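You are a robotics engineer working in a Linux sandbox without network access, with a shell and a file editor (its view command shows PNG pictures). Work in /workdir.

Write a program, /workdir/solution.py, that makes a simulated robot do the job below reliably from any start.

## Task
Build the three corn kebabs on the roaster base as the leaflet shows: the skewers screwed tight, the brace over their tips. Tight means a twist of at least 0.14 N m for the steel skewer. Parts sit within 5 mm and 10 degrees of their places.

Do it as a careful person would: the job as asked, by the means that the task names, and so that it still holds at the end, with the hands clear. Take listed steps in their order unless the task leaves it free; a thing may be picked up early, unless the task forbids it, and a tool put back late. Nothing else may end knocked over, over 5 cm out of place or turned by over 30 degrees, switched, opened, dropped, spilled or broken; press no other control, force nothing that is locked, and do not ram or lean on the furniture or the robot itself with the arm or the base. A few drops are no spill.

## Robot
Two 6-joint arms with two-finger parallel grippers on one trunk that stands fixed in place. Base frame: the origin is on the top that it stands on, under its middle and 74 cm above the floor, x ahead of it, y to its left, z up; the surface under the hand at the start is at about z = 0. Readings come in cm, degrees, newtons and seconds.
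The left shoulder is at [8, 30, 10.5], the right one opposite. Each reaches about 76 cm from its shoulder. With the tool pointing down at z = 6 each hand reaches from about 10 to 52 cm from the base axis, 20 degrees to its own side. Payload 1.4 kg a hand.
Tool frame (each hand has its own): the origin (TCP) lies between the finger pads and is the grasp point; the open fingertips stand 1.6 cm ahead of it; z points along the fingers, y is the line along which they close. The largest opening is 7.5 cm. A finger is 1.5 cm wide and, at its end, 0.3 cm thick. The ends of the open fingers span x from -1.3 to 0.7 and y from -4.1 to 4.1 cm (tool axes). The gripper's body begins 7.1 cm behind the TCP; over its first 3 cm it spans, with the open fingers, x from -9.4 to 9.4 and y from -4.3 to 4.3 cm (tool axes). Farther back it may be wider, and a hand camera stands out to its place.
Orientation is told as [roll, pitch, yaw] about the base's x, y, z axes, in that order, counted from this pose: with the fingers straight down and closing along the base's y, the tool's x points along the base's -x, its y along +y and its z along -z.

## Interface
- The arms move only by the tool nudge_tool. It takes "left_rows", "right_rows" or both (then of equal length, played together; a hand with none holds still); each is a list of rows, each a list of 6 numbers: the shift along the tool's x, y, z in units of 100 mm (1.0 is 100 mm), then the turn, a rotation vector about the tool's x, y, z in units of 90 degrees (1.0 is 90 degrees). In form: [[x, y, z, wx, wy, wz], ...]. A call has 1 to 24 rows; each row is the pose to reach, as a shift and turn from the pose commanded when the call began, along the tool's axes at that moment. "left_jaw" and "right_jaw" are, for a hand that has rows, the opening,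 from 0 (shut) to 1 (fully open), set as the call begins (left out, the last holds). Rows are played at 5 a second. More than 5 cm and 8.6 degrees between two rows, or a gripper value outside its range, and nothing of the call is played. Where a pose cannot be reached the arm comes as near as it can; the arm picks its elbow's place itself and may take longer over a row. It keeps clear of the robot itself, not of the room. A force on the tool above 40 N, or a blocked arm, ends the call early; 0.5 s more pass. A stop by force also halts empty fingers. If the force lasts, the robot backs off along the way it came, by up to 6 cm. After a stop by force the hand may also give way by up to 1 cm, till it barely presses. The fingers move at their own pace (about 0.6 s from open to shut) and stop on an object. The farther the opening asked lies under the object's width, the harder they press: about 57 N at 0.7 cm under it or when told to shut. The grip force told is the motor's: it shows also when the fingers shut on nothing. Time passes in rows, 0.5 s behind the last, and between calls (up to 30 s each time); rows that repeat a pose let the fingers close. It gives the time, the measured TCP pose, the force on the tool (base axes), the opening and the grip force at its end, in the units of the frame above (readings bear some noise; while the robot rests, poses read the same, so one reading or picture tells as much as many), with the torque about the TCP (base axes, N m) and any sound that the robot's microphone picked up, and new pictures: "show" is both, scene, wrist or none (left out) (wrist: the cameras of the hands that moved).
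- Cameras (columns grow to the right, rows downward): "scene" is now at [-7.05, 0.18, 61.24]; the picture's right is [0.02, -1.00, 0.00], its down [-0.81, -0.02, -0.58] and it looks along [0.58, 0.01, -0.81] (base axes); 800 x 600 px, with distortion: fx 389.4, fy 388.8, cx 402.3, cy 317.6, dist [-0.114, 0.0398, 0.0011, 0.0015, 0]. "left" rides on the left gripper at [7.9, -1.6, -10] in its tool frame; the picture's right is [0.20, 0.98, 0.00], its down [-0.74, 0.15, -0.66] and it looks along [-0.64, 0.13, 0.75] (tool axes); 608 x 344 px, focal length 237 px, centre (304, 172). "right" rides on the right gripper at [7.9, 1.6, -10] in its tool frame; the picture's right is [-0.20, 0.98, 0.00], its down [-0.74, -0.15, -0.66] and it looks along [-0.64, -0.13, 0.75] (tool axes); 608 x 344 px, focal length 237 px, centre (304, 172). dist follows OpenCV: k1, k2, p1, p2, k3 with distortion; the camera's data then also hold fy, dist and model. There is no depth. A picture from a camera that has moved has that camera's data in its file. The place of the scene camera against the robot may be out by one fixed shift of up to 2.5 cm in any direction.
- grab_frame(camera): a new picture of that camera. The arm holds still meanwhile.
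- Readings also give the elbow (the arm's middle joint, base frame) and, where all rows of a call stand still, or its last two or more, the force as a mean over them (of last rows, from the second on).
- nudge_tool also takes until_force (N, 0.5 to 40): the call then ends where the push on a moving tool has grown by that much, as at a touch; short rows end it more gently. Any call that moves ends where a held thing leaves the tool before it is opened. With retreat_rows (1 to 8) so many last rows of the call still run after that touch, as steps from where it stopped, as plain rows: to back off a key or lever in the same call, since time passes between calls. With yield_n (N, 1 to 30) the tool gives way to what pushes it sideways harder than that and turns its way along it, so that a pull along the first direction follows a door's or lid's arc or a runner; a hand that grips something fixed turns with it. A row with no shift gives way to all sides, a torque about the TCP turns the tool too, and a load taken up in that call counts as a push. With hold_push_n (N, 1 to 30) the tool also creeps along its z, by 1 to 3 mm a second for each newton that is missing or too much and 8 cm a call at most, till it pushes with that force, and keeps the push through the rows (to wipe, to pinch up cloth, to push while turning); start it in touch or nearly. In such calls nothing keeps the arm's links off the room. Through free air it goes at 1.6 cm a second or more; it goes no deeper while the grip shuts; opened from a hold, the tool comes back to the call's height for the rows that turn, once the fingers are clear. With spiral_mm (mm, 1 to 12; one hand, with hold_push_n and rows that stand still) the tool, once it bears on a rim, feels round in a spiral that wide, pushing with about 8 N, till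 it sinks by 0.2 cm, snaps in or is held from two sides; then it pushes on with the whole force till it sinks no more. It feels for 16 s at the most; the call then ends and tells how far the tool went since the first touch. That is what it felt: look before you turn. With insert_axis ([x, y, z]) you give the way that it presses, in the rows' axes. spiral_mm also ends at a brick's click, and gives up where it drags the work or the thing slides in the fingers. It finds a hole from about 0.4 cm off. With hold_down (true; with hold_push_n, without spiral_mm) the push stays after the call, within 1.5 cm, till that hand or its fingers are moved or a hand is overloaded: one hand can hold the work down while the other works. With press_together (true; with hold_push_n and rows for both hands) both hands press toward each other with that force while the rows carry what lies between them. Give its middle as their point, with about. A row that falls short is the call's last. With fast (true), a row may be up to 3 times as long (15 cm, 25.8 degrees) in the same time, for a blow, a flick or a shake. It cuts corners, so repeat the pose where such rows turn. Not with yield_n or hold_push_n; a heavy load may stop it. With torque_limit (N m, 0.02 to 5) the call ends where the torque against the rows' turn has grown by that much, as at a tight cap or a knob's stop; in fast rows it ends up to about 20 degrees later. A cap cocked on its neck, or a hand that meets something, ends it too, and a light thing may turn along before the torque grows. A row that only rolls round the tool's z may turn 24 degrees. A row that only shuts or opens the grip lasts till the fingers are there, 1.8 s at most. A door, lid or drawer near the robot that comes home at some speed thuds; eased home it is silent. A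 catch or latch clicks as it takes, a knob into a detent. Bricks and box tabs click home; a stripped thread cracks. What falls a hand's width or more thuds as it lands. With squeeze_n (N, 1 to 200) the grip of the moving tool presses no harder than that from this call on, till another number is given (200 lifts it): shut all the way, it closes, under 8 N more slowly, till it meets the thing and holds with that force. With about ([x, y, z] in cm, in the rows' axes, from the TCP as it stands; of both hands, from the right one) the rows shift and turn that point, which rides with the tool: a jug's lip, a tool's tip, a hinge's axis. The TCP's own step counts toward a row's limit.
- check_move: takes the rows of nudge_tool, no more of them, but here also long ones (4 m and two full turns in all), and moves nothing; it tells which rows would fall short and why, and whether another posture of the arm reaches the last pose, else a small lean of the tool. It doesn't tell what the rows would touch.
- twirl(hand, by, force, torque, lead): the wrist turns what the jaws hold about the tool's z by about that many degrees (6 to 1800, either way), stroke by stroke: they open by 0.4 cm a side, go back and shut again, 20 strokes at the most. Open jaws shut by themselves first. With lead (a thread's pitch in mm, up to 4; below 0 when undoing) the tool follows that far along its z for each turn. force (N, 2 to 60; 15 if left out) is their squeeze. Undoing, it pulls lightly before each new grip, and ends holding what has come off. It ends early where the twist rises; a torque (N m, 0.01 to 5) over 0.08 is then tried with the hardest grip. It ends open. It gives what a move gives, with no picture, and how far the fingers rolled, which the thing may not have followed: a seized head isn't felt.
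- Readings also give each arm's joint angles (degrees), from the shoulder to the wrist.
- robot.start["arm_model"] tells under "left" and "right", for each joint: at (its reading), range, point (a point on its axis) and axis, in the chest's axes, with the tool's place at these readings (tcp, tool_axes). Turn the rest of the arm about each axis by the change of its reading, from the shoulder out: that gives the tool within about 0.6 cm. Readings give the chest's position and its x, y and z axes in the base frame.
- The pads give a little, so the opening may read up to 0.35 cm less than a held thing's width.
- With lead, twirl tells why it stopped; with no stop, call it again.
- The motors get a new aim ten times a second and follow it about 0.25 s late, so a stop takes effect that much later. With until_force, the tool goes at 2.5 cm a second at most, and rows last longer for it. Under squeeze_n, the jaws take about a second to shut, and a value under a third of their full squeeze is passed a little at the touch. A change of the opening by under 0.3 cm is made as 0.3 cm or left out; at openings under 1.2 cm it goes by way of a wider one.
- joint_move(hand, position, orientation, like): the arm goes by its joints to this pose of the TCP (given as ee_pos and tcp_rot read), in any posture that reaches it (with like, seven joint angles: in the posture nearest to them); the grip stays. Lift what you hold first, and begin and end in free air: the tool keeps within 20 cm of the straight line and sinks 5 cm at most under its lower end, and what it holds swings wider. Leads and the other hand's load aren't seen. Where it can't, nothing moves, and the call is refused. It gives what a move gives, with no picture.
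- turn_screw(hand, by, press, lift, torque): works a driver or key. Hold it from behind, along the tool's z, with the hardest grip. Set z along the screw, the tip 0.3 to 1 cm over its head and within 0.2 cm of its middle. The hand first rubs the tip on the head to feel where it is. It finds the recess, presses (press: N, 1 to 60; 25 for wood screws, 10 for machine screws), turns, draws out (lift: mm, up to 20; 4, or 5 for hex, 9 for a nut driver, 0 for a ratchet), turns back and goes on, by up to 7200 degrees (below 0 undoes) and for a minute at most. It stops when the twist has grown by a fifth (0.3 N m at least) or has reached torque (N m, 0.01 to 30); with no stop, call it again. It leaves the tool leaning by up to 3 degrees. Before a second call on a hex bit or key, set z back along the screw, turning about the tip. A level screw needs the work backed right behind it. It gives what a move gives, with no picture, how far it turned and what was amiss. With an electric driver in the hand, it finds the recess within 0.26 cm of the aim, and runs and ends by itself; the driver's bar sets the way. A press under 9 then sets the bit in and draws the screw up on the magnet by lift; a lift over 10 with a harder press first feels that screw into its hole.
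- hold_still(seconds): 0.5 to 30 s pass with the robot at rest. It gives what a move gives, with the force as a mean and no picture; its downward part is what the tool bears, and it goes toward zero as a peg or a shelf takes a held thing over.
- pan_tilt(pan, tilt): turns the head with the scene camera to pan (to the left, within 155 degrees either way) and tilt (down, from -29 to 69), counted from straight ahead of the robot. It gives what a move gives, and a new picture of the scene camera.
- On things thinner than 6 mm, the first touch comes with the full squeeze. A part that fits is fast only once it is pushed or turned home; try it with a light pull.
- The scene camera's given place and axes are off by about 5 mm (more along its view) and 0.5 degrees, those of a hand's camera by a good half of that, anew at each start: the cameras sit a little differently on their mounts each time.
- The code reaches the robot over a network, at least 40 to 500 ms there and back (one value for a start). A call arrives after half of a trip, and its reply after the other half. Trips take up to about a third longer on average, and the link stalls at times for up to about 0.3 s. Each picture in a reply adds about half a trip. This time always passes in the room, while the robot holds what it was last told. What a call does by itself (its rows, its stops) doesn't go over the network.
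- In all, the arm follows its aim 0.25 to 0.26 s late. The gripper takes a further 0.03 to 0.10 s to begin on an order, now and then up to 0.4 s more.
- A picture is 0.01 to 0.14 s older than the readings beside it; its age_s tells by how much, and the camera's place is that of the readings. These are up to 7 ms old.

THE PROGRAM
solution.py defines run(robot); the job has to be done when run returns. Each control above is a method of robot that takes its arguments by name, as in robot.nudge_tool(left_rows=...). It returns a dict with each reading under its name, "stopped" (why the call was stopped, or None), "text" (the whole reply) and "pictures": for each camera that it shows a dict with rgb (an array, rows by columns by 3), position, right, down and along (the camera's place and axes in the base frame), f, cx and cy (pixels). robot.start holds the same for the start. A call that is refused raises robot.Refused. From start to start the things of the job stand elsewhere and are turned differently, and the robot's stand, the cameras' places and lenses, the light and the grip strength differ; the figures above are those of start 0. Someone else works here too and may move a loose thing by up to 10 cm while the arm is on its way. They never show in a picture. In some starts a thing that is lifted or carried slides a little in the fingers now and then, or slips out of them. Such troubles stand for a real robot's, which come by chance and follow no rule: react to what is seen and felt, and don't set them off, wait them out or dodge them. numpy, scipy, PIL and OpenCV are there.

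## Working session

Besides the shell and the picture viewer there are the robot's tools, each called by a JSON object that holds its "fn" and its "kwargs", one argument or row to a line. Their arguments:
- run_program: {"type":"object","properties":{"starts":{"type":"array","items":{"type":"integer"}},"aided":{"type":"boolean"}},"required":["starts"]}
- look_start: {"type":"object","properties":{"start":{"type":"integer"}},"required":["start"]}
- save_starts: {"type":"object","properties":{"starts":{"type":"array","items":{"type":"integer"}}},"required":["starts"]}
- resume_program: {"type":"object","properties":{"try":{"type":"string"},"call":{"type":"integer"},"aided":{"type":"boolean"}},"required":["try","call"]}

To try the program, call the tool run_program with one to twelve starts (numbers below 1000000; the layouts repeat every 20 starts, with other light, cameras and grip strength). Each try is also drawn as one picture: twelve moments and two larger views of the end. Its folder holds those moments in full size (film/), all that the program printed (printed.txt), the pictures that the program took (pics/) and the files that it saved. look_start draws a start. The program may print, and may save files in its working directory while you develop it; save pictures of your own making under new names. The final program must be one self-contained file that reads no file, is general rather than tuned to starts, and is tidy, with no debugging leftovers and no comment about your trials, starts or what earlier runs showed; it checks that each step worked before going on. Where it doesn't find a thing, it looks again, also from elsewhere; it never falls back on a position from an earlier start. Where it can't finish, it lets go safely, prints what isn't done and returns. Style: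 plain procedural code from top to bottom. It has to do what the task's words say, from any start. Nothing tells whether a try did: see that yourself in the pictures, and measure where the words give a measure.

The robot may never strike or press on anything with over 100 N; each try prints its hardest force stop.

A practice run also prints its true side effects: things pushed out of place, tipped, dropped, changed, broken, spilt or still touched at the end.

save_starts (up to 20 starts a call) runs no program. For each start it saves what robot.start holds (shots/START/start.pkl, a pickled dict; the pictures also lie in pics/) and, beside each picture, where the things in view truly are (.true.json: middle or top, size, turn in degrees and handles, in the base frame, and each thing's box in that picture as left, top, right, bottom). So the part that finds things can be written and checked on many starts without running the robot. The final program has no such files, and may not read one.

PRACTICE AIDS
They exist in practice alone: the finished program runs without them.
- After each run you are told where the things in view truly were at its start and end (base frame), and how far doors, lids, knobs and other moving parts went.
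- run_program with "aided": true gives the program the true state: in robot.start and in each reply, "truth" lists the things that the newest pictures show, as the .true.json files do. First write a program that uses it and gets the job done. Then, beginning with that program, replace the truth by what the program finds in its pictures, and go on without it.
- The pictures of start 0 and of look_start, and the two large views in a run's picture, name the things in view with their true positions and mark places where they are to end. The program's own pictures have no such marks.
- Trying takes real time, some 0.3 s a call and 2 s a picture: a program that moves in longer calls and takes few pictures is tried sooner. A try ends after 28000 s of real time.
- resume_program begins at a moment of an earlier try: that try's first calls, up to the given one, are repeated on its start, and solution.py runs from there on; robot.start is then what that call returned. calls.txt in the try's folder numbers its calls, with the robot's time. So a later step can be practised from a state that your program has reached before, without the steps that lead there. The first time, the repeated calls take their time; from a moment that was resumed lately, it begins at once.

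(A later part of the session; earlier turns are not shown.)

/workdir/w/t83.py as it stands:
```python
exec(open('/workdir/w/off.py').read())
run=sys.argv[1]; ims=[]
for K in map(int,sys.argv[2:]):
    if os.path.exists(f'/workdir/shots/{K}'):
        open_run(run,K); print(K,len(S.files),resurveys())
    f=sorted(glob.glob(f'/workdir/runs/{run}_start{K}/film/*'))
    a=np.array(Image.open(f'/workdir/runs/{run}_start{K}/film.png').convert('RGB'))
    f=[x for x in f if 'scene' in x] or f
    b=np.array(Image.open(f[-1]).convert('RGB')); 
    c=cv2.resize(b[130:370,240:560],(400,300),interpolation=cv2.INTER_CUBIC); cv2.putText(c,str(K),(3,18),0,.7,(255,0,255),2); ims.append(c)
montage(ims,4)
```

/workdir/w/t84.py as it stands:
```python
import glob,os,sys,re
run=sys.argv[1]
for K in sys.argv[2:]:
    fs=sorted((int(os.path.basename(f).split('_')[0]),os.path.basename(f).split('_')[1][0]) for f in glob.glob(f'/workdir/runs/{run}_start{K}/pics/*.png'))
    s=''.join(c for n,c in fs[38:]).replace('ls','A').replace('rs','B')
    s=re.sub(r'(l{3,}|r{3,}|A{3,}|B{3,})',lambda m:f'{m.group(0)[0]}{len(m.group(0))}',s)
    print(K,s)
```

{"fn": "run_program", "kwargs": {
  "starts": [77,88,91,93,99,100,105,106,109,110,112,127]
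}}

```text
start 77: the program ran to its end; ended at 1236 s after 931 calls; force stops 0; side effects: none; picture: runs/033_start77/film.png
truly, at the start (base frame, cm): roaster base middle [32.3, 4.0, 1.2], turned -89.0 degrees; corn wheel middle [15.2, 21.9, 1.1], turned -20.0 degrees; corn wheel middle [43.2, 18.5, 2.3], turned -85.0 degrees; corn wheel middle [26.6, 22.2, 2.3], turned 130.0 degrees; zucchini round middle [46.8, -29.4, 1.6], turned -156.0 degrees; zucchini round middle [22.8, -38.2, 0.9], turned -78.0 degrees; zucchini round middle [13.2, -13.7, 0.9], turned -72.0 degrees; sausage round middle [21.8, -23.0, 2.2], turned 32.0 degrees; sausage round middle [32.6, -20.8, 2.2], turned -89.0 degrees; sausage round middle [27.4, -31.8, 2.2], turned 42.0 degrees; corn wheel middle [22.0, 40.1, 2.3], turned 57.0 degrees; corn wheel middle [29.4, 30.0, 2.3], turned -90.0 degrees; corn wheel middle [33.0, 45.7, 1.1], turned 50.0 degrees; skewer brace middle [41.0, 29.8, 3.2], turned -90.0 degrees; steel skewer middle [40.4, -12.9, 8.0], turned -89.0 degrees; steel skewer middle [40.6, -20.7, 8.0], turned -89.0 degrees
truly, at the end (base frame, cm): roaster base middle [32.2, 3.9, 1.2], turned -90.0 degrees; corn wheel middle [37.4, 4.1, 10.3], turned -89.0 degrees; corn wheel middle [37.5, 4.0, 4.3], turned -105.0 degrees; corn wheel middle [29.6, 8.5, 4.3], turned 80.0 degrees; zucchini round middle [29.6, 8.3, 6.3], turned -118.0 degrees; zucchini round middle [29.6, -0.6, 6.3], turned 38.0 degrees; zucchini round middle [37.5, 3.9, 6.3], turned -152.0 degrees; sausage round middle [29.5, 8.4, 8.2], turned 134.0 degrees; sausage round middle [29.7, -0.5, 8.2], turned 132.0 degrees; corn wheel middle [29.6, 8.5, 10.3], turned -55.0 degrees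; corn wheel middle [29.6, -0.5, 4.3], turned 179.0 degrees; corn wheel middle [29.7, -0.7, 10.3], turned -60.0 degrees; skewer brace middle [33.6, 3.9, 13.4], turned -90.0 degrees; steel skewer middle [37.4, 4.0, 8.0], turned -69.0 degrees; steel skewer middle [29.6, 8.4, 8.0], turned -29.0 degrees; steel skewer middle [29.7, -0.6, 8.0], turned -29.0 degrees

start 88: the program ran to its end; ended at 1370 s after 940 calls; force stops 0; side effects: none; picture: runs/033_start88/film.png
truly, at the start (base frame, cm): roaster base middle [37.1, 0.6, 1.2], turned -90.0 degrees; corn wheel middle [41.3, 36.7, 2.3], turned -68.0 degrees; corn wheel middle [31.8, 40.7, 1.1], turned -108.0 degrees; corn wheel middle [23.9, 41.4, 1.1], turned 109.0 degrees; zucchini round middle [26.7, -12.7, 1.8], turned 91.0 degrees; zucchini round middle [18.7, -23.8, 0.9], turned 97.0 degrees; zucchini round middle [31.1, -27.9, 2.1], turned 59.0 degrees; sausage round middle [32.6, -17.5, 2.2], turned 35.0 degrees; sausage round middle [37.7, -26.0, 2.2], turned -100.0 degrees; sausage round middle [17.0, -16.1, 1.0], turned 123.0 degrees; corn wheel middle [25.2, 26.3, 2.3], turned -102.0 degrees; corn wheel middle [33.3, 26.3, 2.3], turned -90.0 degrees; corn wheel middle [20.8, 14.8, 1.8], turned -87.0 degrees; skewer brace middle [43.5, 26.3, 3.2], turned -90.0 degrees; steel skewer middle [46.9, -19.8, 8.0], turned -100.0 degrees; steel skewer middle [45.6, -27.4, 8.0], turned -100.0 degrees
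truly, at the end (base frame, cm): roaster base middle [37.1, 0.6, 1.2], turned -90.0 degrees; corn wheel middle [42.4, 0.7, 10.3], turned -118.0 degrees; corn wheel middle [34.5, 5.0, 10.3], turned 124.0 degrees; corn wheel middle [34.6, -3.9, 10.3], turned -10.0 degrees; zucchini round middle [42.2, 0.5, 6.3], turned 24.0 degrees; zucchini round middle [34.4, -4.0, 6.3], turned -173.0 degrees; zucchini round middle [34.4, 5.1, 6.3], turned 119.0 degrees; sausage round middle [34.4, -4.0, 8.2], turned -70.0 degrees; sausage round middle [34.5, 5.1, 8.2], turned 64.0 degrees; corn wheel middle [34.4, -3.9, 4.3], turned 180.0 degrees; corn wheel middle [34.6, 5.2, 4.3], turned -119.0 degrees; corn wheel middle [42.3, 0.5, 4.3], turned 22.0 degrees; skewer brace middle [38.4, 0.5, 13.4], turned -90.0 degrees; steel skewer middle [42.3, 0.5, 8.0], turned -64.0 degrees; steel skewer middle [34.5, 5.1, 8.0], turned -43.0 degrees; steel skewer middle [34.5, -3.9, 8.0], turned -42.0 degrees

start 91: the program ran to its end; ended at 1344 s after 931 calls; force stops 0; side effects: none; picture: runs/033_start91/film.png
truly, at the start (base frame, cm): roaster base middle [39.5, 12.5, 1.2], turned -93.0 degrees; corn wheel middle [27.3, 54.6, 1.1], turned 26.0 degrees; corn wheel middle [25.5, 30.0, 2.3], turned 34.0 degrees; zucchini round middle [18.4, -21.5, 0.9], turned 4.0 degrees; zucchini round middle [19.0, -5.0, 0.9], turned -31.0 degrees; zucchini round middle [27.5, -24.5, 1.7], turned 13.0 degrees; sausage round middle [26.7, -12.2, 2.2], turned -139.0 degrees; sausage round middle [36.0, -11.5, 2.2], turned -90.0 degrees; sausage round middle [34.4, -17.6, 2.2], turned -124.0 degrees; corn wheel middle [49.1, 28.4, 2.3], turned -64.0 degrees; corn wheel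 middle [34.4, 40.0, 2.3], turned -90.0 degrees; corn wheel middle [27.2, 40.9, 2.3], turned 40.0 degrees; skewer brace middle [38.5, 52.4, 3.2], turned -110.0 degrees; steel skewer middle [44.0, -3.7, 8.0], turned -90.0 degrees; steel skewer middle [44.0, -11.5, 8.0], turned -90.0 degrees; steel skewer middle [44.0, -19.3, 8.0], turned -90.0 degrees
truly, at the end (base frame, cm): roaster base middle [39.5, 12.4, 1.2], turned -94.0 degrees; corn wheel middle [36.5, 8.1, 10.3], turned -91.0 degrees; corn wheel middle [37.1, 17.1, 4.3], turned -27.0 degrees; corn wheel middle [37.1, 17.0, 10.3], turned -126.0 degrees; zucchini round middle [36.5, 8.0, 6.3], turned 107.0 degrees; zucchini round middle [44.6, 12.2, 6.3], turned 9.0 degrees; zucchini round middle [37.0, 17.0, 6.3], turned 105.0 degrees; sausage round middle [37.0, 17.1, 8.2], turned -104.0 degrees; sausage round middle [44.6, 12.2, 8.2], turned -60.0 degrees; sausage round middle [36.5, 8.0, 8.2], turned -94.0 degrees; corn wheel middle [44.6, 12.1, 4.3], turned -98.0 degrees; corn wheel middle [36.5, 8.1, 4.3], turned -149.0 degrees; corn wheel middle [44.6, 12.2, 10.3], turned -41.0 degrees; skewer brace middle [38.6, 11.4, 13.4], turned 146.0 degrees; steel skewer middle [44.6, 12.1, 8.0], turned -63.0 degrees; steel skewer middle [37.1, 17.1, 8.0], turned -52.0 degrees

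start 93: the program ran to its end; ended at 1368 s after 813 calls; force stops 0; side effects: none; picture: runs/033_start93/film.png
truly, at the start (base frame, cm): roaster base middle [38.2, 7.8, 1.2], turned -93.0 degrees; corn wheel middle [39.5, 51.0, 1.1], turned -168.0 degrees; corn wheel middle [18.8, 38.3, 1.1], turned 70.0 degrees; corn wheel middle [34.1, 26.7, 2.3], turned 70.0 degrees; zucchini round middle [25.9, -12.5, 2.1], turned -78.0 degrees; zucchini round middle [49.9, -13.0, 1.7], turned 168.0 degrees; zucchini round middle [29.8, -31.4, 0.9], turned 90.0 degrees; sausage round middle [20.7, 20.7, 1.0], turned -81.0 degrees; sausage round middle [36.4, -17.0, 2.2], turned -88.0 degrees; sausage round middle [16.9, -5.8, 1.0], turned -154.0 degrees; corn wheel middle [31.3, 46.7, 2.3], turned -141.0 degrees; corn wheel middle [34.4, 35.0, 2.3], turned -90.0 degrees; corn wheel middle [26.3, 35.4, 2.3], turned -67.0 degrees; skewer brace middle [47.5, 38.8, 3.2], turned -100.0 degrees; steel skewer middle [44.1, -8.9, 8.0], turned -88.0 degrees; steel skewer middle [44.4, -16.7, 8.0], turned -88.0 degrees
truly, at the end (base frame, cm): roaster base middle [38.1, 7.7, 1.2], turned -93.0 degrees; corn wheel middle [35.3, 3.3, 10.3], turned 112.0 degrees; corn wheel middle [43.3, 7.5, 10.3], turned -70.0 degrees; corn wheel middle [43.3, 7.5, 4.3], turned 49.0 degrees; zucchini round middle [43.3, 7.6, 6.3], turned -47.0 degrees; zucchini round middle [35.6, 12.3, 6.3], turned -151.0 degrees; zucchini round middle [35.2, 3.3, 6.3], turned -129.0 degrees; sausage round middle [43.2, 7.6, 8.2], turned -20.0 degrees; sausage round middle [35.7, 12.4, 8.2], turned -68.0 degrees; sausage round middle [35.3, 3.2, 8.2], turned 165.0 degrees; corn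 wheel middle [35.6, 12.3, 10.3], turned 160.0 degrees; corn wheel middle [35.7, 12.3, 4.3], turned -130.0 degrees; corn wheel middle [35.2, 3.4, 4.3], turned -157.0 degrees; skewer brace middle [39.4, 7.7, 13.4], turned -94.0 degrees; steel skewer middle [43.3, 7.5, 8.0], turned -58.0 degrees; steel skewer middle [35.7, 12.3, 8.0], turned -46.0 degrees

start 99: the program ran to its end; ended at 1326 s after 1086 calls; force stops 0; side effects: none; picture: runs/033_start99/film.png
truly, at the start (base frame, cm): roaster base middle [32.6, 9.1, 1.2], turned -90.0 degrees; corn wheel middle [17.4, 45.1, 1.9], turned 49.0 degrees; corn wheel middle [20.6, 52.5, 1.1], turned -15.0 degrees; corn wheel middle [38.0, 23.7, 2.3], turned 161.0 degrees; zucchini round middle [19.0, -8.3, 2.1], turned -76.0 degrees; zucchini round middle [30.8, -10.1, 2.1], turned 11.0 degrees; zucchini round middle [24.1, -21.7, 2.1], turned 155.0 degrees; sausage round middle [19.8, -32.0, 1.0], turned -144.0 degrees; sausage round middle [30.5, -15.4, 2.2], turned -90.0 degrees; sausage round middle [44.6, -20.1, 1.0], turned 42.0 degrees; corn wheel middle [31.7, 46.3, 2.3], turned -77.0 degrees; corn wheel middle [29.4, 35.0, 2.3], turned -90.0 degrees; corn wheel middle [15.6, 22.5, 1.1], turned 55.0 degrees; skewer brace middle [43.4, 40.2, 3.2], turned 104.0 degrees; steel skewer middle [38.5, -7.7, 8.0], turned -90.0 degrees; steel skewer middle [38.5, -15.5, 8.0], turned -90.0 degrees
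truly, at the end (base frame, cm): roaster base middle [32.5, 9.1, 1.2], turned -90.0 degrees; corn wheel middle [37.7, 9.1, 10.3], turned -124.0 degrees; corn wheel middle [29.8, 13.7, 10.3], turned -115.0 degrees; corn wheel middle [37.6, 9.1, 4.3], turned 121.0 degrees; zucchini round middle [29.8, 13.6, 6.3], turned -106.0 degrees; zucchini round middle [37.8, 9.1, 6.3], turned 21.0 degrees; zucchini round middle [29.8, 4.6, 6.3], turned -125.0 degrees; sausage round middle [29.8, 4.6, 8.2], turned -5.0 degrees; sausage round middle [37.6, 9.1, 8.2], turned -76.0 degrees; sausage round middle [29.9, 13.5, 8.2], turned 92.0 degrees; corn wheel middle [29.8, 4.6, 4.3], turned -155.0 degrees; corn wheel middle [29.9, 13.5, 4.3], turned -160.0 degrees; corn wheel middle [29.8, 4.6, 10.3], turned 56.0 degrees; skewer brace middle [31.7, 10.2, 13.4], turned 30.0 degrees; steel skewer middle [37.7, 9.0, 8.0], turned -60.0 degrees; steel skewer middle [29.9, 13.6, 8.0], turned -41.0 degrees

start 100: the program ran to its end; ended at 1375 s after 1014 calls; force stops 0; side effects: none; picture: runs/033_start100/film.png
truly, at the start (base frame, cm): roaster base middle [32.3, -0.3, 1.2], turned -91.0 degrees; corn wheel middle [17.2, 22.6, 1.1], turned -91.0 degrees; corn wheel middle [23.6, 39.6, 1.8], turned 86.0 degrees; corn wheel middle [33.3, 38.7, 2.0], turned 150.0 degrees; zucchini round middle [24.8, -19.4, 2.1], turned -102.0 degrees; zucchini round middle [44.3, -19.9, 1.5], turned 102.0 degrees; zucchini round middle [44.0, -29.1, 1.7], turned -16.0 degrees; sausage round middle [38.4, -13.2, 1.7], turned -8.0 degrees; sausage round middle [30.4, -26.6, 2.2], turned -87.0 degrees; sausage round middle [12.9, -19.8, 1.0], turned -147.0 degrees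; corn wheel middle [15.4, 30.6, 1.1], turned -167.0 degrees; corn wheel middle [30.7, 25.7, 2.3], turned -90.0 degrees; corn wheel middle [21.6, 14.8, 2.3], turned -99.0 degrees; skewer brace middle [45.9, 28.9, 3.2], turned -77.0 degrees; steel skewer middle [38.1, -18.4, 8.0], turned -87.0 degrees; steel skewer middle [38.4, -26.2, 8.0], turned -87.0 degrees
truly, at the end (base frame, cm): roaster base middle [32.2, -0.4, 1.2], turned -91.0 degrees; corn wheel middle [29.5, -4.7, 4.3], turned 179.0 degrees; corn wheel middle [29.7, 4.2, 10.3], turned -34.0 degrees; corn wheel middle [37.4, -0.4, 10.3], turned 59.0 degrees; zucchini round middle [37.4, -0.5, 6.3], turned -132.0 degrees; zucchini round middle [29.6, 4.1, 6.3], turned 153.0 degrees; zucchini round middle [29.4, -4.8, 6.3], turned 47.0 degrees; sausage round middle [29.6, 4.2, 8.2], turned -17.0 degrees; sausage round middle [29.5, -4.9, 8.2], turned -118.0 degrees; corn wheel middle [29.5, -4.8, 10.3], turned 44.0 degrees; corn wheel middle [29.6, 4.2, 4.3], turned -150.0 degrees; corn wheel middle [37.3, -0.4, 4.3], turned -149.0 degrees; skewer brace middle [33.5, -0.3, 13.4], turned -90.0 degrees; steel skewer middle [37.4, -0.4, 8.0], turned -62.0 degrees; steel skewer middle [29.7, 4.2, 8.0], turned -40.0 degrees; steel skewer middle [29.6, -4.8, 8.0], turned -14.0 degrees

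start 105: the program ran to its end; ended at 1370 s after 825 calls; force stops 0; side effects: none; picture: runs/033_start105/film.png
truly, at the start (base frame, cm): roaster base middle [40.0, -0.5, 1.2], turned -98.0 degrees; corn wheel middle [23.2, 36.4, 2.0], turned 20.0 degrees; corn wheel middle [34.8, 42.5, 1.1], turned -62.0 degrees; corn wheel middle [19.3, 19.7, 1.1], turned 117.0 degrees; zucchini round middle [30.9, -25.2, 2.1], turned -96.0 degrees; zucchini round middle [18.2, -23.7, 0.9], turned 158.0 degrees; zucchini round middle [50.0, -20.3, 1.6], turned 86.0 degrees; sausage round middle [36.0, -26.5, 2.2], turned -90.0 degrees; sausage round middle [49.6, -36.3, 1.7], turned -117.0 degrees; corn wheel middle [23.4, 29.6, 2.1], turned -10.0 degrees; corn wheel middle [35.1, 27.4, 2.3], turned -88.0 degrees; corn wheel middle [42.9, 21.9, 2.3], turned 120.0 degrees; skewer brace middle [47.0, 40.0, 3.2], turned -14.0 degrees; steel skewer middle [44.0, -18.7, 8.0], turned -90.0 degrees; steel skewer middle [44.0, -26.5, 8.0], turned -90.0 degrees; steel skewer middle [44.0, -34.3, 8.0], turned -90.0 degrees
truly, at the end (base frame, cm): roaster base middle [40.0, -0.6, 1.2], turned -98.0 degrees; corn wheel middle [45.0, -1.3, 10.3], turned -135.0 degrees; corn wheel middle [36.6, -4.7, 10.3], turned 169.0 degrees; corn wheel middle [36.8, -4.7, 4.3], turned 37.0 degrees; zucchini round middle [37.9, 4.3, 6.3], turned -36.0 degrees; zucchini round middle [36.7, -4.8, 6.3], turned -113.0 degrees; zucchini round middle [45.1, -1.4, 6.3], turned 128.0 degrees; sausage round middle [36.7, -4.7, 8.2], turned -10.0 degrees; sausage round middle [45.0, -1.3, 8.2], turned -61.0 degrees; sausage round middle [37.9, 4.3, 8.2], turned -55.0 degrees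; corn wheel middle [38.0, 4.1, 10.3], turned 51.0 degrees; corn wheel middle [37.9, 4.2, 4.3], turned -119.0 degrees; corn wheel middle [45.2, -1.2, 4.3], turned 101.0 degrees; skewer brace middle [41.2, -0.8, 13.4], turned -98.0 degrees; steel skewer middle [45.1, -1.3, 8.0], turned -70.0 degrees; steel skewer middle [38.0, 4.2, 8.0], turned -41.0 degrees

start 106: the program ran to its end; ended at 1278 s after 986 calls; force stops 0; side effects: none; picture: runs/033_start106/film.png
truly, at the start (base frame, cm): roaster base middle [32.7, 18.5, 1.2], turned -90.0 degrees; corn wheel middle [43.1, 33.6, 2.3], turned 60.0 degrees; corn wheel middle [27.3, 36.8, 2.3], turned -76.0 degrees; zucchini round middle [15.0, 3.7, 0.9], turned -164.0 degrees; zucchini round middle [23.2, -17.0, 2.1], turned 163.0 degrees; zucchini round middle [33.3, -14.6, 2.1], turned -21.0 degrees; sausage round middle [46.7, -8.0, 1.0], turned -21.0 degrees; sausage round middle [31.0, -6.5, 2.2], turned -90.0 degrees; sausage round middle [22.3, -22.9, 1.0], turned 81.0 degrees; corn wheel middle [36.7, 58.5, 1.8], turned -102.0 degrees; corn wheel middle [29.4, 45.0, 2.3], turned -90.0 degrees; corn wheel middle [14.3, 48.7, 1.1], turned -82.0 degrees; skewer brace middle [39.6, 45.0, 3.2], turned -90.0 degrees; steel skewer middle [39.0, 1.3, 8.0], turned -90.0 degrees; steel skewer middle [39.0, -6.5, 8.0], turned -90.0 degrees; steel skewer middle [39.0, -14.3, 8.0], turned -90.0 degrees
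truly, at the end (base frame, cm): roaster base middle [32.7, 18.4, 1.2], turned -91.0 degrees; corn wheel middle [30.1, 23.0, 4.3], turned 30.0 degrees; corn wheel middle [29.9, 13.9, 10.3], turned -29.0 degrees; corn wheel middle [37.8, 18.5, 4.3], turned -146.0 degrees; zucchini round middle [30.0, 23.0, 6.3], turned -124.0 degrees; zucchini round middle [29.9, 13.9, 6.3], turned 143.0 degrees; zucchini round middle [37.8, 18.4, 6.3], turned 20.0 degrees; sausage round middle [37.8, 18.4, 8.2], turned -4.0 degrees; sausage round middle [30.0, 23.0, 8.2], turned -64.0 degrees; sausage round middle [30.1, 13.9, 8.2], turned -178.0 degrees; corn wheel middle [37.9, 18.4, 10.3], turned -171.0 degrees; corn wheel middle [29.9, 14.0, 4.3], turned -160.0 degrees; corn wheel middle [30.0, 23.0, 10.3], turned -113.0 degrees; skewer brace middle [34.0, 18.5, 13.4], turned -90.0 degrees; steel skewer middle [30.1, 23.0, 8.0], turned -50.0 degrees; steel skewer middle [37.9, 18.4, 8.0], turned -61.0 degrees

start 109: the program ran to its end; ended at 1392 s after 1058 calls; force stops 0; side effects: none; picture: runs/033_start109/film.png
truly, at the start (base frame, cm): roaster base middle [36.6, 5.6, 1.2], turned -89.0 degrees; corn wheel middle [18.5, 23.6, 1.1], turned 103.0 degrees; corn wheel middle [45.2, 40.7, 2.3], turned 115.0 degrees; corn wheel middle [33.7, 46.2, 1.1], turned 12.0 degrees; zucchini round middle [33.8, -28.4, 2.1], turned 132.0 degrees; zucchini round middle [52.7, -30.0, 0.9], turned 15.0 degrees; zucchini round middle [23.9, -22.6, 2.1], turned 104.0 degrees; sausage round middle [35.4, -9.8, 2.2], turned -22.0 degrees; sausage round middle [34.3, -21.2, 2.2], turned -89.0 degrees; sausage round middle [26.0, -37.7, 1.0], turned 34.0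 degrees; corn wheel middle [18.8, 32.2, 1.1], turned -143.0 degrees; corn wheel middle [34.4, 30.0, 2.3], turned -90.0 degrees; skewer brace middle [44.6, 30.0, 3.2], turned -90.0 degrees; steel skewer middle [42.2, -13.2, 8.0], turned -89.0 degrees; steel skewer middle [42.3, -21.0, 8.0], turned -89.0 degrees; steel skewer middle [42.5, -28.9, 8.0], turned -89.0 degrees
truly, at the end (base frame, cm): roaster base middle [36.7, 5.7, 1.2], turned -90.0 degrees; corn wheel middle [34.1, 10.3, 4.3], turned 179.0 degrees; corn wheel middle [33.9, 1.2, 4.3], turned 56.0 degrees; corn wheel middle [41.8, 5.6, 10.3], turned -78.0 degrees; zucchini round middle [34.1, 10.2, 6.3], turned -175.0 degrees; zucchini round middle [34.0, 1.2, 6.3], turned 65.0 degrees; zucchini round middle [41.8, 5.6, 6.3], turned 167.0 degrees; sausage round middle [41.8, 5.7, 8.2], turned -8.0 degrees; sausage round middle [34.0, 10.1, 8.2], turned -56.0 degrees; sausage round middle [34.0, 1.1, 8.2], turned 133.0 degrees; corn wheel middle [34.0, 1.3, 10.3], turned 116.0 degrees; corn wheel middle [41.8, 5.7, 4.3], turned -130.0 degrees; corn wheel middle [34.0, 10.3, 10.3], turned -49.0 degrees; skewer brace middle [38.0, 5.8, 13.4], turned -91.0 degrees; steel skewer middle [41.9, 5.7, 8.0], turned -59.0 degrees; steel skewer middle [34.1, 10.2, 8.0], turned -46.0 degrees

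start 110: the program ran to its end; ended at 1476 s after 926 calls; force stops 0; side effects: none; picture: runs/033_start110/film.png
truly, at the start (base frame, cm): roaster base middle [39.6, 13.5, 1.2], turned -91.0 degrees; corn wheel middle [21.9, 52.4, 1.1], turned 132.0 degrees; corn wheel middle [17.9, 26.2, 1.1], turned -123.0 degrees; corn wheel middle [42.6, 52.4, 1.8], turned 62.0 degrees; zucchini round middle [34.1, -21.2, 2.1], turned -166.0 degrees; zucchini round middle [34.7, -4.1, 2.1], turned -169.0 degrees; zucchini round middle [26.8, -26.9, 1.5], turned -65.0 degrees; sausage round middle [49.9, -15.1, 1.6], turned -57.0 degrees; sausage round middle [35.5, -12.4, 2.2], turned -86.0 degrees; sausage round middle [20.6, -1.0, 1.5], turned 91.0 degrees; corn wheel middle [29.7, 28.3, 2.3], turned -106.0 degrees; corn wheel middle [34.7, 39.3, 2.3], turned -94.0 degrees; corn wheel middle [22.7, 37.7, 1.9], turned 74.0 degrees; skewer brace middle [45.4, 33.1, 3.2], turned -60.0 degrees; steel skewer middle [43.0, -4.1, 8.0], turned -86.0 degrees; steel skewer middle [43.5, -11.8, 8.0], turned -86.0 degrees
truly, at the end (base frame, cm): roaster base middle [39.5, 13.4, 1.2], turned -91.0 degrees; corn wheel middle [36.9, 9.0, 10.3], turned 72.0 degrees; corn wheel middle [44.6, 13.4, 10.3], turned 157.0 degrees; corn wheel middle [37.0, 17.9, 10.3], turned -6.0 degrees; zucchini round middle [36.9, 18.0, 6.3], turned -116.0 degrees; zucchini round middle [44.6, 13.3, 6.3], turned -139.0 degrees; zucchini round middle [36.8, 8.8, 6.3], turned 25.0 degrees; sausage round middle [36.8, 8.9, 8.2], turned -34.0 degrees; sausage round middle [36.9, 18.0, 8.2], turned -46.0 degrees; sausage round middle [44.6, 13.4, 8.2], turned -118.0 degrees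; corn wheel middle [44.7, 13.2, 4.3], turned 153.0 degrees; corn wheel middle [36.9, 17.9, 4.3], turned -133.0 degrees; corn wheel middle [36.8, 8.8, 4.3], turned -97.0 degrees; skewer brace middle [40.7, 13.4, 13.4], turned -91.0 degrees; steel skewer middle [44.7, 13.3, 8.0], turned -68.0 degrees; steel skewer middle [37.0, 17.9, 8.0], turned -41.0 degrees

start 112: the program ran to its end; ended at 1380 s after 857 calls; force stops 0; side effects: none; picture: runs/033_start112/film.png
truly, at the start (base frame, cm): roaster base middle [37.7, -6.8, 1.2], turned -91.0 degrees; corn wheel middle [20.4, 29.8, 1.1], turned 98.0 degrees; corn wheel middle [18.5, 19.8, 1.1], turned -122.0 degrees; corn wheel middle [34.7, 26.9, 2.3], turned 119.0 degrees; zucchini round middle [32.0, -21.8, 2.1], turned 70.0 degrees; zucchini round middle [16.9, -18.9, 0.9], turned -27.0 degrees; sausage round middle [27.2, -29.0, 2.2], turned -107.0 degrees; sausage round middle [36.0, -31.5, 2.2], turned -90.0 degrees; sausage round middle [50.3, -27.1, 1.0], turned 161.0 degrees; corn wheel middle [27.7, 37.4, 1.1], turned 179.0 degrees; corn wheel middle [34.4, 20.0, 2.3], turned -90.0 degrees; corn wheel middle [27.6, 24.9, 2.3], turned -88.0 degrees; skewer brace middle [47.6, 16.3, 3.2], turned -90.0 degrees; steel skewer middle [44.0, -23.7, 8.0], turned -90.0 degrees; steel skewer middle [44.0, -31.5, 8.0], turned -90.0 degrees; steel skewer middle [44.0, -39.3, 8.0], turned -90.0 degrees
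truly, at the end (base frame, cm): roaster base middle [37.7, -6.8, 1.2], turned -91.0 degrees; corn wheel middle [35.1, -2.3, 10.3], turned 108.0 degrees; corn wheel middle [35.2, -2.3, 4.3], turned 147.0 degrees; corn wheel middle [42.8, -6.9, 10.3], turned 89.0 degrees; zucchini round middle [42.7, -6.9, 6.3], turned 79.0 degrees; zucchini round middle [35.0, -2.2, 6.3], turned -107.0 degrees; zucchini round middle [34.9, -11.3, 6.3], turned -110.0 degrees; sausage round middle [35.1, -2.2, 8.2], turned -36.0 degrees; sausage round middle [34.9, -11.3, 8.2], turned -57.0 degrees; sausage round middle [42.8, -6.8, 8.2], turned -168.0 degrees; corn wheel middle [34.9, -11.2, 10.3], turned 79.0 degrees; corn wheel middle [42.8, -7.0, 4.3], turned -121.0 degrees; corn wheel middle [34.9, -11.2, 4.3], turned -157.0 degrees; skewer brace middle [39.1, -6.8, 13.4], turned -91.0 degrees; steel skewer middle [42.9, -6.9, 8.0], turned -63.0 degrees; steel skewer middle [35.1, -2.3, 8.0], turned -40.0 degrees

start 127: the program ran to its end; ended at 1222 s after 864 calls; force stops 0; side effects: none; picture: runs/033_start127/film.png
truly, at the start (base frame, cm): roaster base middle [37.5, -6.0, 1.2], turned -90.0 degrees; corn wheel middle [39.1, 9.4, 2.3], turned -53.0 degrees; corn wheel middle [18.8, 18.0, 1.1], turned -146.0 degrees; corn wheel middle [33.1, 26.4, 2.3], turned -79.0 degrees; zucchini round middle [23.2, -21.2, 2.1], turned 41.0 degrees; zucchini round middle [34.0, -22.8, 2.1], turned 8.0 degrees; zucchini round middle [27.8, -27.5, 2.1], turned -155.0 degrees; sausage round middle [32.6, 5.5, 1.5], turned 2.0 degrees; sausage round middle [34.9, -32.0, 2.2], turned -86.0 degrees; sausage round middle [52.0, -36.3, 1.0], turned -55.0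 degrees; corn wheel middle [19.4, 28.8, 1.1], turned -7.0 degrees; corn wheel middle [34.4, 20.0, 2.3], turned -90.0 degrees; corn wheel middle [31.0, 37.3, 1.1], turned 167.0 degrees; skewer brace middle [46.7, 30.4, 3.2], turned -47.0 degrees; steel skewer middle [42.4, -23.7, 8.0], turned -86.0 degrees; steel skewer middle [42.9, -31.5, 8.0], turned -86.0 degrees
truly, at the end (base frame, cm): roaster base middle [37.4, -6.0, 1.2], turned -90.0 degrees; corn wheel middle [42.6, -6.0, 4.3], turned -71.0 degrees; corn wheel middle [34.8, -10.4, 4.3], turned 153.0 degrees; corn wheel middle [42.5, -6.0, 10.3], turned -179.0 degrees; zucchini round middle [34.9, -1.6, 6.3], turned 1.0 degrees; zucchini round middle [42.7, -6.1, 6.3], turned 38.0 degrees; zucchini round middle [34.7, -10.6, 6.3], turned -95.0 degrees; sausage round middle [34.8, -10.5, 8.2], turned -107.0 degrees; sausage round middle [42.6, -6.0, 8.2], turned -57.0 degrees; sausage round middle [34.8, -1.5, 8.2], turned -4.0 degrees; corn wheel middle [34.9, -1.4, 10.3], turned -132.0 degrees; corn wheel middle [34.9, -1.4, 4.3], turned -117.0 degrees; corn wheel middle [34.7, -10.6, 10.3], turned 156.0 degrees; skewer brace middle [38.8, -6.0, 13.4], turned -90.0 degrees; steel skewer middle [42.7, -6.0, 8.0], turned -62.0 degrees; steel skewer middle [34.9, -1.5, 8.0], turned -26.0 degrees
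```

```bash
cd /workdir && diff solution.py w/final_032.py && echo same && python3 w/lint.py; python3 w/t83.py 033 77 88 91 93 99 100 105 106 109 110 112 127; python3 w/t84.py 033 77 88 91 93 99 100 105 106 109 110 112 127; wc solution.py
```

```text
same
unused top ['run']
long lines []
77 r7B5r12B3r12B3rrl3A3l5A4l5A3llr3BBr5BBr5B3r5B3r5B3r5B3r5B3r3l3AAl5AAl5AAll
88 r7BBr11B3r12B3rrl3A4l5A3l5AAllr5Bl14r17B3r6B3r6BBr5BBr6BBr5BBrrl3A3l5AAl5A4l5A3ll
91 r9B4r12B4r11BBrrl3A3l5AAl5A3l5AAllr3B4r5B3rrl3AAl5AAllr3B4rrl3A4l5A3l5AAl4Al14r14l3A3ll
93 r8BBr12B4r12BBrrl3A4l5AAl5A3l5AAllr3BBr5B3rrl3A3l5AAllr3BBrrl3A3l5AAl5AAl5A3ll
99 r8BBr12B4r13B4rrl3A4l5A3l5A3llr3BBr5B4r5BBr5BBr5BBr5BBrrl3A3l5AAl10A4l5AAll
100 r9BBr22BBr13B3rrl3A3l5AAl5A3llr3BBr5BBr5BBr5BBr5BBr10BBrrl3AAl5A4l10AAl5AAll
105 r8BBr14BBr12BBrrl3A4l5AAl5A4llr3B3r5BBr5BBr5BBr5BBr5BBrrl3AAl5AAl5AAl5A3ll
106 l10AAllr10B3r11BBrrl3AAl5A4l5AAl5AAl5AAllr3BBrrl3AAl5A3llr3B4rrl3AAl5A3l10AAl5A3ll
109 r8B3r13B3r12BBrrl3AAl5AAl5AAllr3BBr6B3r5BBr5BBr6B3r5BBr3l3AAl5A3l10AAl5A3ll
110 r9B3r13BBr11B8rrl3A3l5AAl5A4l5A3l5AAllr3B3rrl3AAl5AAllr3BBrrl3A4l5A4l5AAl6AAll
112 r8BBr12BBr13BBr5BBrrl3A4l5A4llr3BBr5B3r5BBr5BBr5BBr5BBrrl3A3l6AAl5AAl5A3ll
127 r7BBr12B3r12B3rrl3A3l5AAl5A3llr3B3r5B4r5BBr5B3r5BBr7l3A3l5A3l5AAl5AAl5A3ll
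 2056 12903 97337 solution.py
```

View /workdir/w/o.png

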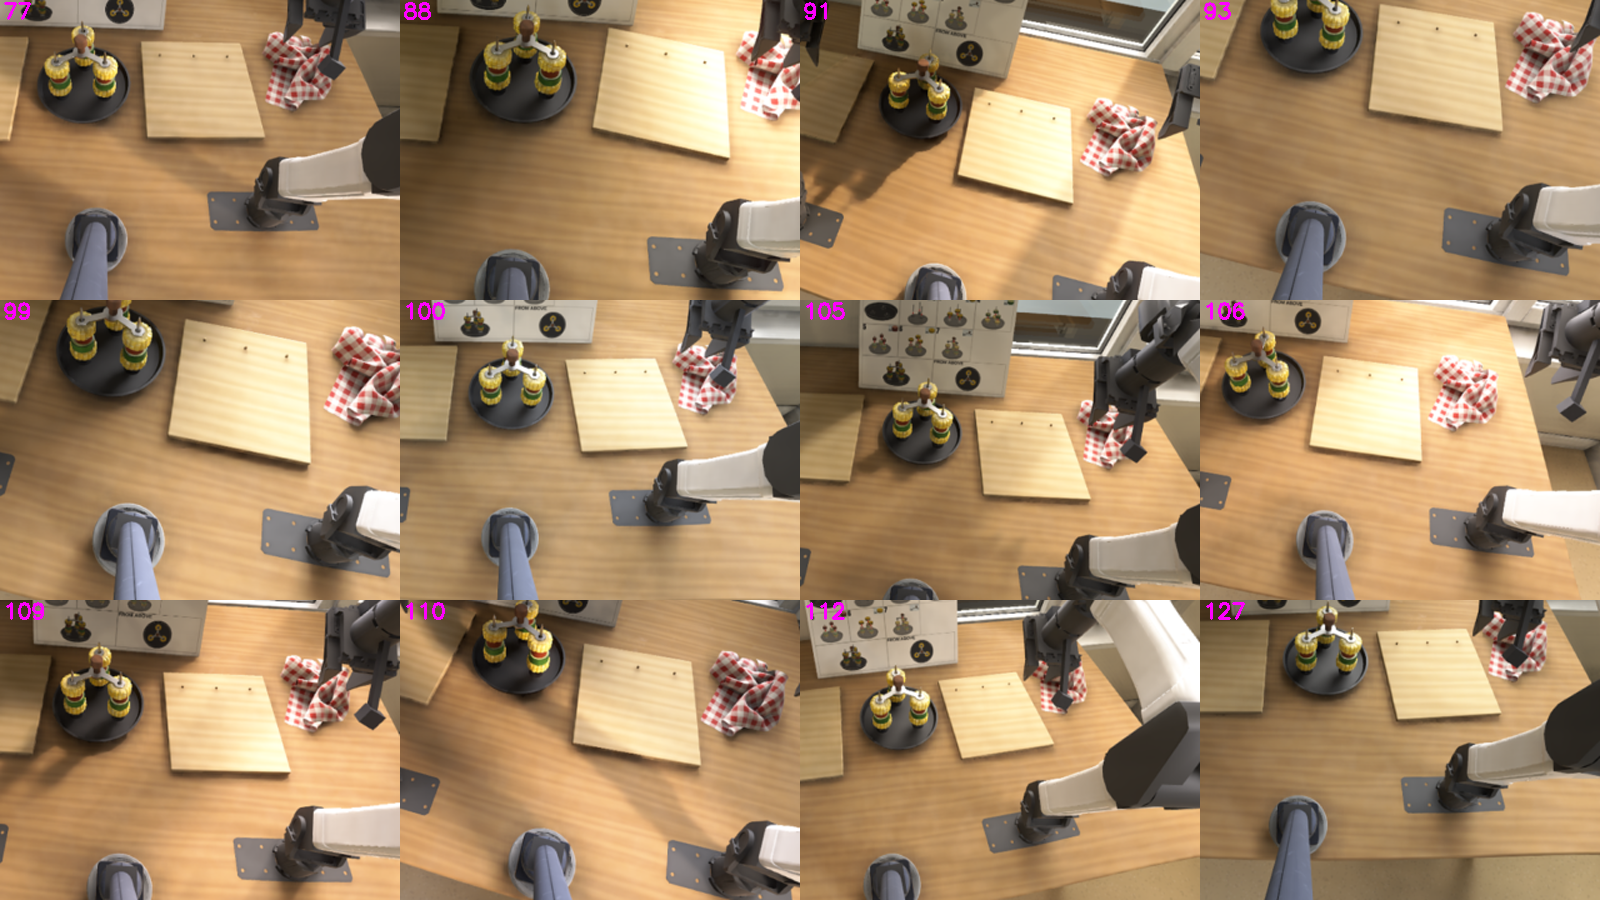

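```bash
cd /workdir && ls runs/033 && ls runs/033/* | head -40; cat w/t84.py; for s in 88 91; do echo == $s; cat runs/033/*$s*/printed.txt | head -30; done
```

```text
import glob,os,sys,re
run=sys.argv[1]
for K in sys.argv[2:]:
    fs=sorted((int(os.path.basename(f).split('_')[0]),os.path.basename(f).split('_')[1][0]) for f in glob.glob(f'/workdir/runs/{run}_start{K}/pics/*.png'))
    s=''.join(c for n,c in fs[38:]).replace('ls','A').replace('rs','B')
    s=re.sub(r'(l{3,}|r{3,}|A{3,}|B{3,})',lambda m:f'{m.group(0)[0]}{len(m.group(0))}',s)
    print(K,s)
== 88
== 91ls: cannot access 'runs/033': No such file or directory
cat: 'runs/033/*88*/printed.txt': No such file or directory
cat: 'runs/033/*91*/printed.txt': No such file or directory
```

```bash
cd /workdir && for s in 88 91; do echo == $s; ls runs/033_start$s; cat runs/033_start$s/printed.txt | head -30; ls runs/033_start$s/pics | wc -l; wc -l runs/033_start$s/calls.txt; done; ls runs/033_start88/pics/*.png | xargs -n1 basename | tr '\n' ' ' | cut -c1-3500
```

```text
== 88
calls.txt
film
film.png
pics
printed.txt
solution.py
518
940 runs/033_start88/calls.txt
== 91
calls.txt
film
film.png
pics
printed.txt
solution.py
526
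931 runs/033_start91/calls.txt
000_left.png 000_right.png 000_scene.png 008_scene.png 010_left.png 012_left.png 013_scene.png 015_left.png 018_left.png 020_left.png 022_left.png 025_left.png 027_left.png 030_left.png 032_left.png 034_left.png 037_left.png 039_left.png 040_scene.png 042_left.png 045_left.png 047_right.png 049_right.png 050_scene.png 052_right.png 055_right.png 057_right.png 059_right.png 062_right.png 064_right.png 067_right.png 069_right.png 071_right.png 074_right.png 076_right.png 077_scene.png 079_right.png 082_right.png 086_right.png 091_right.png 093_right.png 096_right.png 098_right.png 100_right.png 102_right.png 103_right.png 105_scene.png 110_right.png 111_scene.png 113_right.png 115_right.png 220_right.png 225_right.png 227_right.png 229_right.png 231_right.png 233_right.png 235_right.png 237_right.png 239_right.png 240_right.png 241_scene.png 245_right.png 246_scene.png 250_right.png 251_scene.png 253_right.png 255_right.png 332_right.png 338_right.png 340_right.png 342_right.png 344_right.png 346_right.png 348_right.png 350_right.png 352_right.png 354_right.png 355_right.png 356_scene.png 361_right.png 362_scene.png 368_right.png 369_scene.png 371_right.png 373_right.png 445_left.png 451_left.png 453_left.png 457_left.png 458_scene.png 463_left.png 464_scene.png 472_left.png 473_scene.png 478_left.png 479_scene.png 488_left.png 491_left.png 499_left.png 506_left.png 508_left.png 515_left.png 516_scene.png 518_left.png 519_scene.png 527_left.png 528_scene.png 530_left.png 533_left.png 538_left.png 544_left.png 546_left.png 555_left.png 556_scene.png 560_left.png 561_scene.png 563_left.png 566_left.png 572_right.png 576_right.png 578_right.png 579_right.png 581_right.png 586_right.png 591_scene.png 593_left.png 595_left.png 597_left.png 599_left.png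 601_left.png 603_left.png 605_left.png 607_left.png 609_left.png 611_left.png 613_left.png 615_left.png 617_left.png 619_left.png 623_right.png 625_right.png 628_right.png 630_right.png 632_right.png 634_right.png 636_right.png 638_right.png 640_right.png 642_right.png 644_right.png 646_right.png 648_right.png 650_right.png 654_right.png 659_right.png 661_right.png 665_right.png 666_scene.png 674_right.png 675_scene.png 679_right.png 680_scene.png 682_right.png 685_right.png 687_right.png 697_right.png 702_right.png 704_right.png 709_right.png 710_scene.png 717_right.png 718_scene.png 722_right.png 723_scene.png 725_right.png 728_right.png 730_right.png 740_right.png 745_right.png 747_right.png 757_right.png 758_scene.png 763_right.png 764_scene.png 766_right.png 769_right.png 772_right.png 776_right.png 778_right.png 781_right.png 782_scene.png 785_right.png 786_scene.png 788_right.png 791_right.png 793_right.png 804_right.png 808_right.png 810_right.png 818_right.png 819_scene.png 821_right.png 822_scene.png 824_right.png 827_right.png 832_right.png 837_right.png 839_right.png 842_right.png 843_scene.png 846_right.png 847_scene.png 849_right.png 852_right.png 857_left.png 862_left.png 864_left.png 867_left.png 868_scene.png 870_left.png 871_scene.png 875_left.png 876_scene.png 878_left.png 881_left.png 885_left.png 891_left.png 893_left.png 896_left.png 897_scene.png 900_left.png 901_scene.png 903_left.png 906_left.png 910_left.png 914_left.png 916_left.png 919_left.png 920_scene.png 924_left.png 925_scene.png 932_left.png 933_scene.png 941_left.png 942_scene.png 947_left.png 950_left.png 954_left.png 958_left.png 960_left.png 963_left.png 964_scene.png 968_left.png 969_scene.png 972_left.png 
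```

```bash
cd /workdir && ls runs/033_start91/pics/*.png | xargs -n1 basename | tr '\n' ' ' | cut -c1-6500; echo; head -5 runs/033_start91/calls.txt | cut -c1-300
```

```text
000_left.png 000_right.png 000_scene.png 008_scene.png 010_left.png 012_left.png 013_scene.png 015_left.png 018_left.png 020_left.png 022_left.png 025_left.png 027_left.png 030_left.png 032_left.png 034_left.png 037_left.png 039_left.png 040_scene.png 042_left.png 045_left.png 047_right.png 049_right.png 050_scene.png 052_right.png 055_right.png 057_right.png 059_right.png 062_right.png 064_right.png 067_right.png 069_right.png 071_right.png 074_right.png 076_right.png 077_scene.png 079_right.png 082_right.png 087_right.png 092_right.png 094_right.png 097_right.png 099_right.png 101_right.png 103_right.png 105_right.png 108_right.png 109_right.png 110_scene.png 119_right.png 120_scene.png 127_right.png 128_scene.png 131_right.png 132_scene.png 134_right.png 136_right.png 218_right.png 224_right.png 226_right.png 228_right.png 230_right.png 233_right.png 235_right.png 237_right.png 239_right.png 241_right.png 242_right.png 243_scene.png 251_right.png 252_scene.png 261_right.png 262_scene.png 271_right.png 272_scene.png 279_right.png 281_right.png 351_right.png 357_right.png 359_right.png 361_right.png 363_right.png 365_right.png 368_right.png 370_right.png 372_right.png 373_right.png 374_scene.png 378_right.png 379_scene.png 381_right.png 383_right.png 457_left.png 462_left.png 464_left.png 468_left.png 469_scene.png 473_left.png 474_scene.png 478_left.png 479_scene.png 481_left.png 484_left.png 496_left.png 500_left.png 502_left.png 509_left.png 510_scene.png 513_left.png 514_scene.png 516_left.png 519_left.png 523_left.png 527_left.png 529_left.png 535_left.png 536_scene.png 540_left.png 541_scene.png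 543_left.png 544_scene.png 546_left.png 549_left.png 561_left.png 565_left.png 567_left.png 572_left.png 573_scene.png 576_left.png 577_scene.png 579_left.png 582_left.png 590_right.png 595_right.png 597_right.png 599_right.png 600_scene.png 606_right.png 607_scene.png 615_right.png 616_scene.png 618_right.png 619_scene.png 621_right.png 624_right.png 637_right.png 642_right.png 644_right.png 649_right.png 650_scene.png 655_right.png 656_scene.png 659_right.png 660_scene.png 662_right.png 665_right.png 671_left.png 675_left.png 677_left.png 680_left.png 681_scene.png 684_left.png 685_scene.png 687_left.png 690_left.png 695_left.png 699_left.png 701_left.png 704_left.png 705_scene.png 707_left.png 708_scene.png 710_left.png 713_left.png 718_right.png 723_right.png 725_right.png 727_right.png 728_scene.png 736_right.png 737_scene.png 741_right.png 742_scene.png 747_right.png 748_scene.png 750_right.png 753_right.png 760_left.png 764_left.png 766_left.png 774_left.png 775_scene.png 781_left.png 782_scene.png 785_left.png 786_scene.png 790_left.png 791_scene.png 793_left.png 796_left.png 807_left.png 811_left.png 813_left.png 819_left.png 820_scene.png 824_left.png 825_scene.png 828_left.png 829_scene.png 831_left.png 834_left.png 841_left.png 847_left.png 849_left.png 853_left.png 854_scene.png 856_left.png 857_scene.png 859_left.png 862_left.png 866_left.png 870_left.png 872_left.png 877_scene.png 879_left.png 881_left.png 883_left.png 885_left.png 887_left.png 889_left.png 891_left.png 893_left.png 896_left.png 898_left.png 900_left.png 902_left.png 904_left.png 906_left.png 910_right.png 912_right.png 914_right.png 916_right.png 918_right.png 920_right.png 922_right.png 924_right.png 926_right.png 929_right.png 931_right.png 933_right.png 935_right.png 937_right.png 941_left.png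 945_left.png 947_left.png 950_left.png 951_scene.png 958_left.png 959_scene.png 962_left.png 963_scene.png 965_left.png 968_left.png 

1 1.8 s nudge_tool
2 3.6 s nudge_tool
3 4.3 s joint_move
4 5.9 s nudge_tool
5 7.7 s nudge_tool
```

```bash
cd /workdir && cat > w/t90.py <<'E'
import sys,cv2,numpy as np
def sheet(d,names):
    out=[]
    for n in names:
        im=cv2.imread(f'{d}/pics/{n}.png')
        im=cv2.resize(im,(532,400)) if 'scene' in n else cv2.copyMakeBorder(cv2.resize(im,(532,301)),0,99,0,0,0)
        cv2.putText(im,d[-2:]+' '+n,(4,20),0,.7,(255,0,255),2); out.append(im)
    return out
a=sheet('runs/033_start88',['576_right','578_right','579_right','581_right','586_right','591_scene'])
b=sheet('runs/033_start91',['857_scene','862_left','866_left','870_left','872_left','877_scene'])
t=a+b
cv2.imwrite('w/o.png',np.vstack([np.hstack(t[i:i+3]) for i in range(0,12,3)]))
E
python3 w/t90.py; sed -n '552,580p' runs/033_start88/calls.txt; echo; sed -n '815,845p' runs/033_start91/calls.txt
```

```text
552 910.1 s grab_frame
553 912.0 s nudge_tool
554 912.0 s grab_frame
555 914.6 s nudge_tool
556 914.7 s grab_frame
557 918.1 s nudge_tool
558 918.1 s grab_frame
559 920.0 s nudge_tool
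560 920.0 s grab_frame
561 921.8 s nudge_tool
562 921.9 s grab_frame
563 923.9 s nudge_tool
564 924.0 s grab_frame
565 928.4 s nudge_tool
566 928.4 s grab_frame
567 930.9 s nudge_tool
568 930.9 s grab_frame
569 932.7 s nudge_tool
570 932.8 s grab_frame
571 934.6 s nudge_tool
572 934.7 s grab_frame
573 937.7 s nudge_tool
574 937.7 s grab_frame
575 941.8 s nudge_tool
576 941.9 s grab_frame
577 945.5 s nudge_tool
578 945.5 s grab_frame
579 949.0 s nudge_tool
580 949.7 s joint_move

815 1187.3 s grab_frame
816 1187.4 s grab_frame
817 1190.2 s nudge_tool
818 1190.3 s grab_frame
819 1192.8 s nudge_tool
820 1194.2 s nudge_tool
821 1194.2 s grab_frame
822 1196.1 s nudge_tool
823 1198.0 s nudge_tool
824 1201.6 s nudge_tool
825 1201.7 s grab_frame
826 1203.3 s nudge_tool
827 1204.5 s nudge_tool
828 1207.3 s nudge_tool
829 1207.3 s grab_frame
830 1209.2 s nudge_tool
831 1209.3 s grab_frame
832 1210.7 s nudge_tool
833 1212.3 s nudge_tool
834 1214.5 s nudge_tool
835 1215.3 s joint_move
836 1215.3 s grab_frame
837 1217.3 s nudge_tool
838 1217.4 s grab_frame
839 1219.4 s nudge_tool
840 1219.5 s grab_frame
841 1221.5 s nudge_tool
842 1221.6 s grab_frame
843 1224.8 s nudge_tool
844 1224.9 s grab_frame
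845 1226.6 s nudge_tool
```

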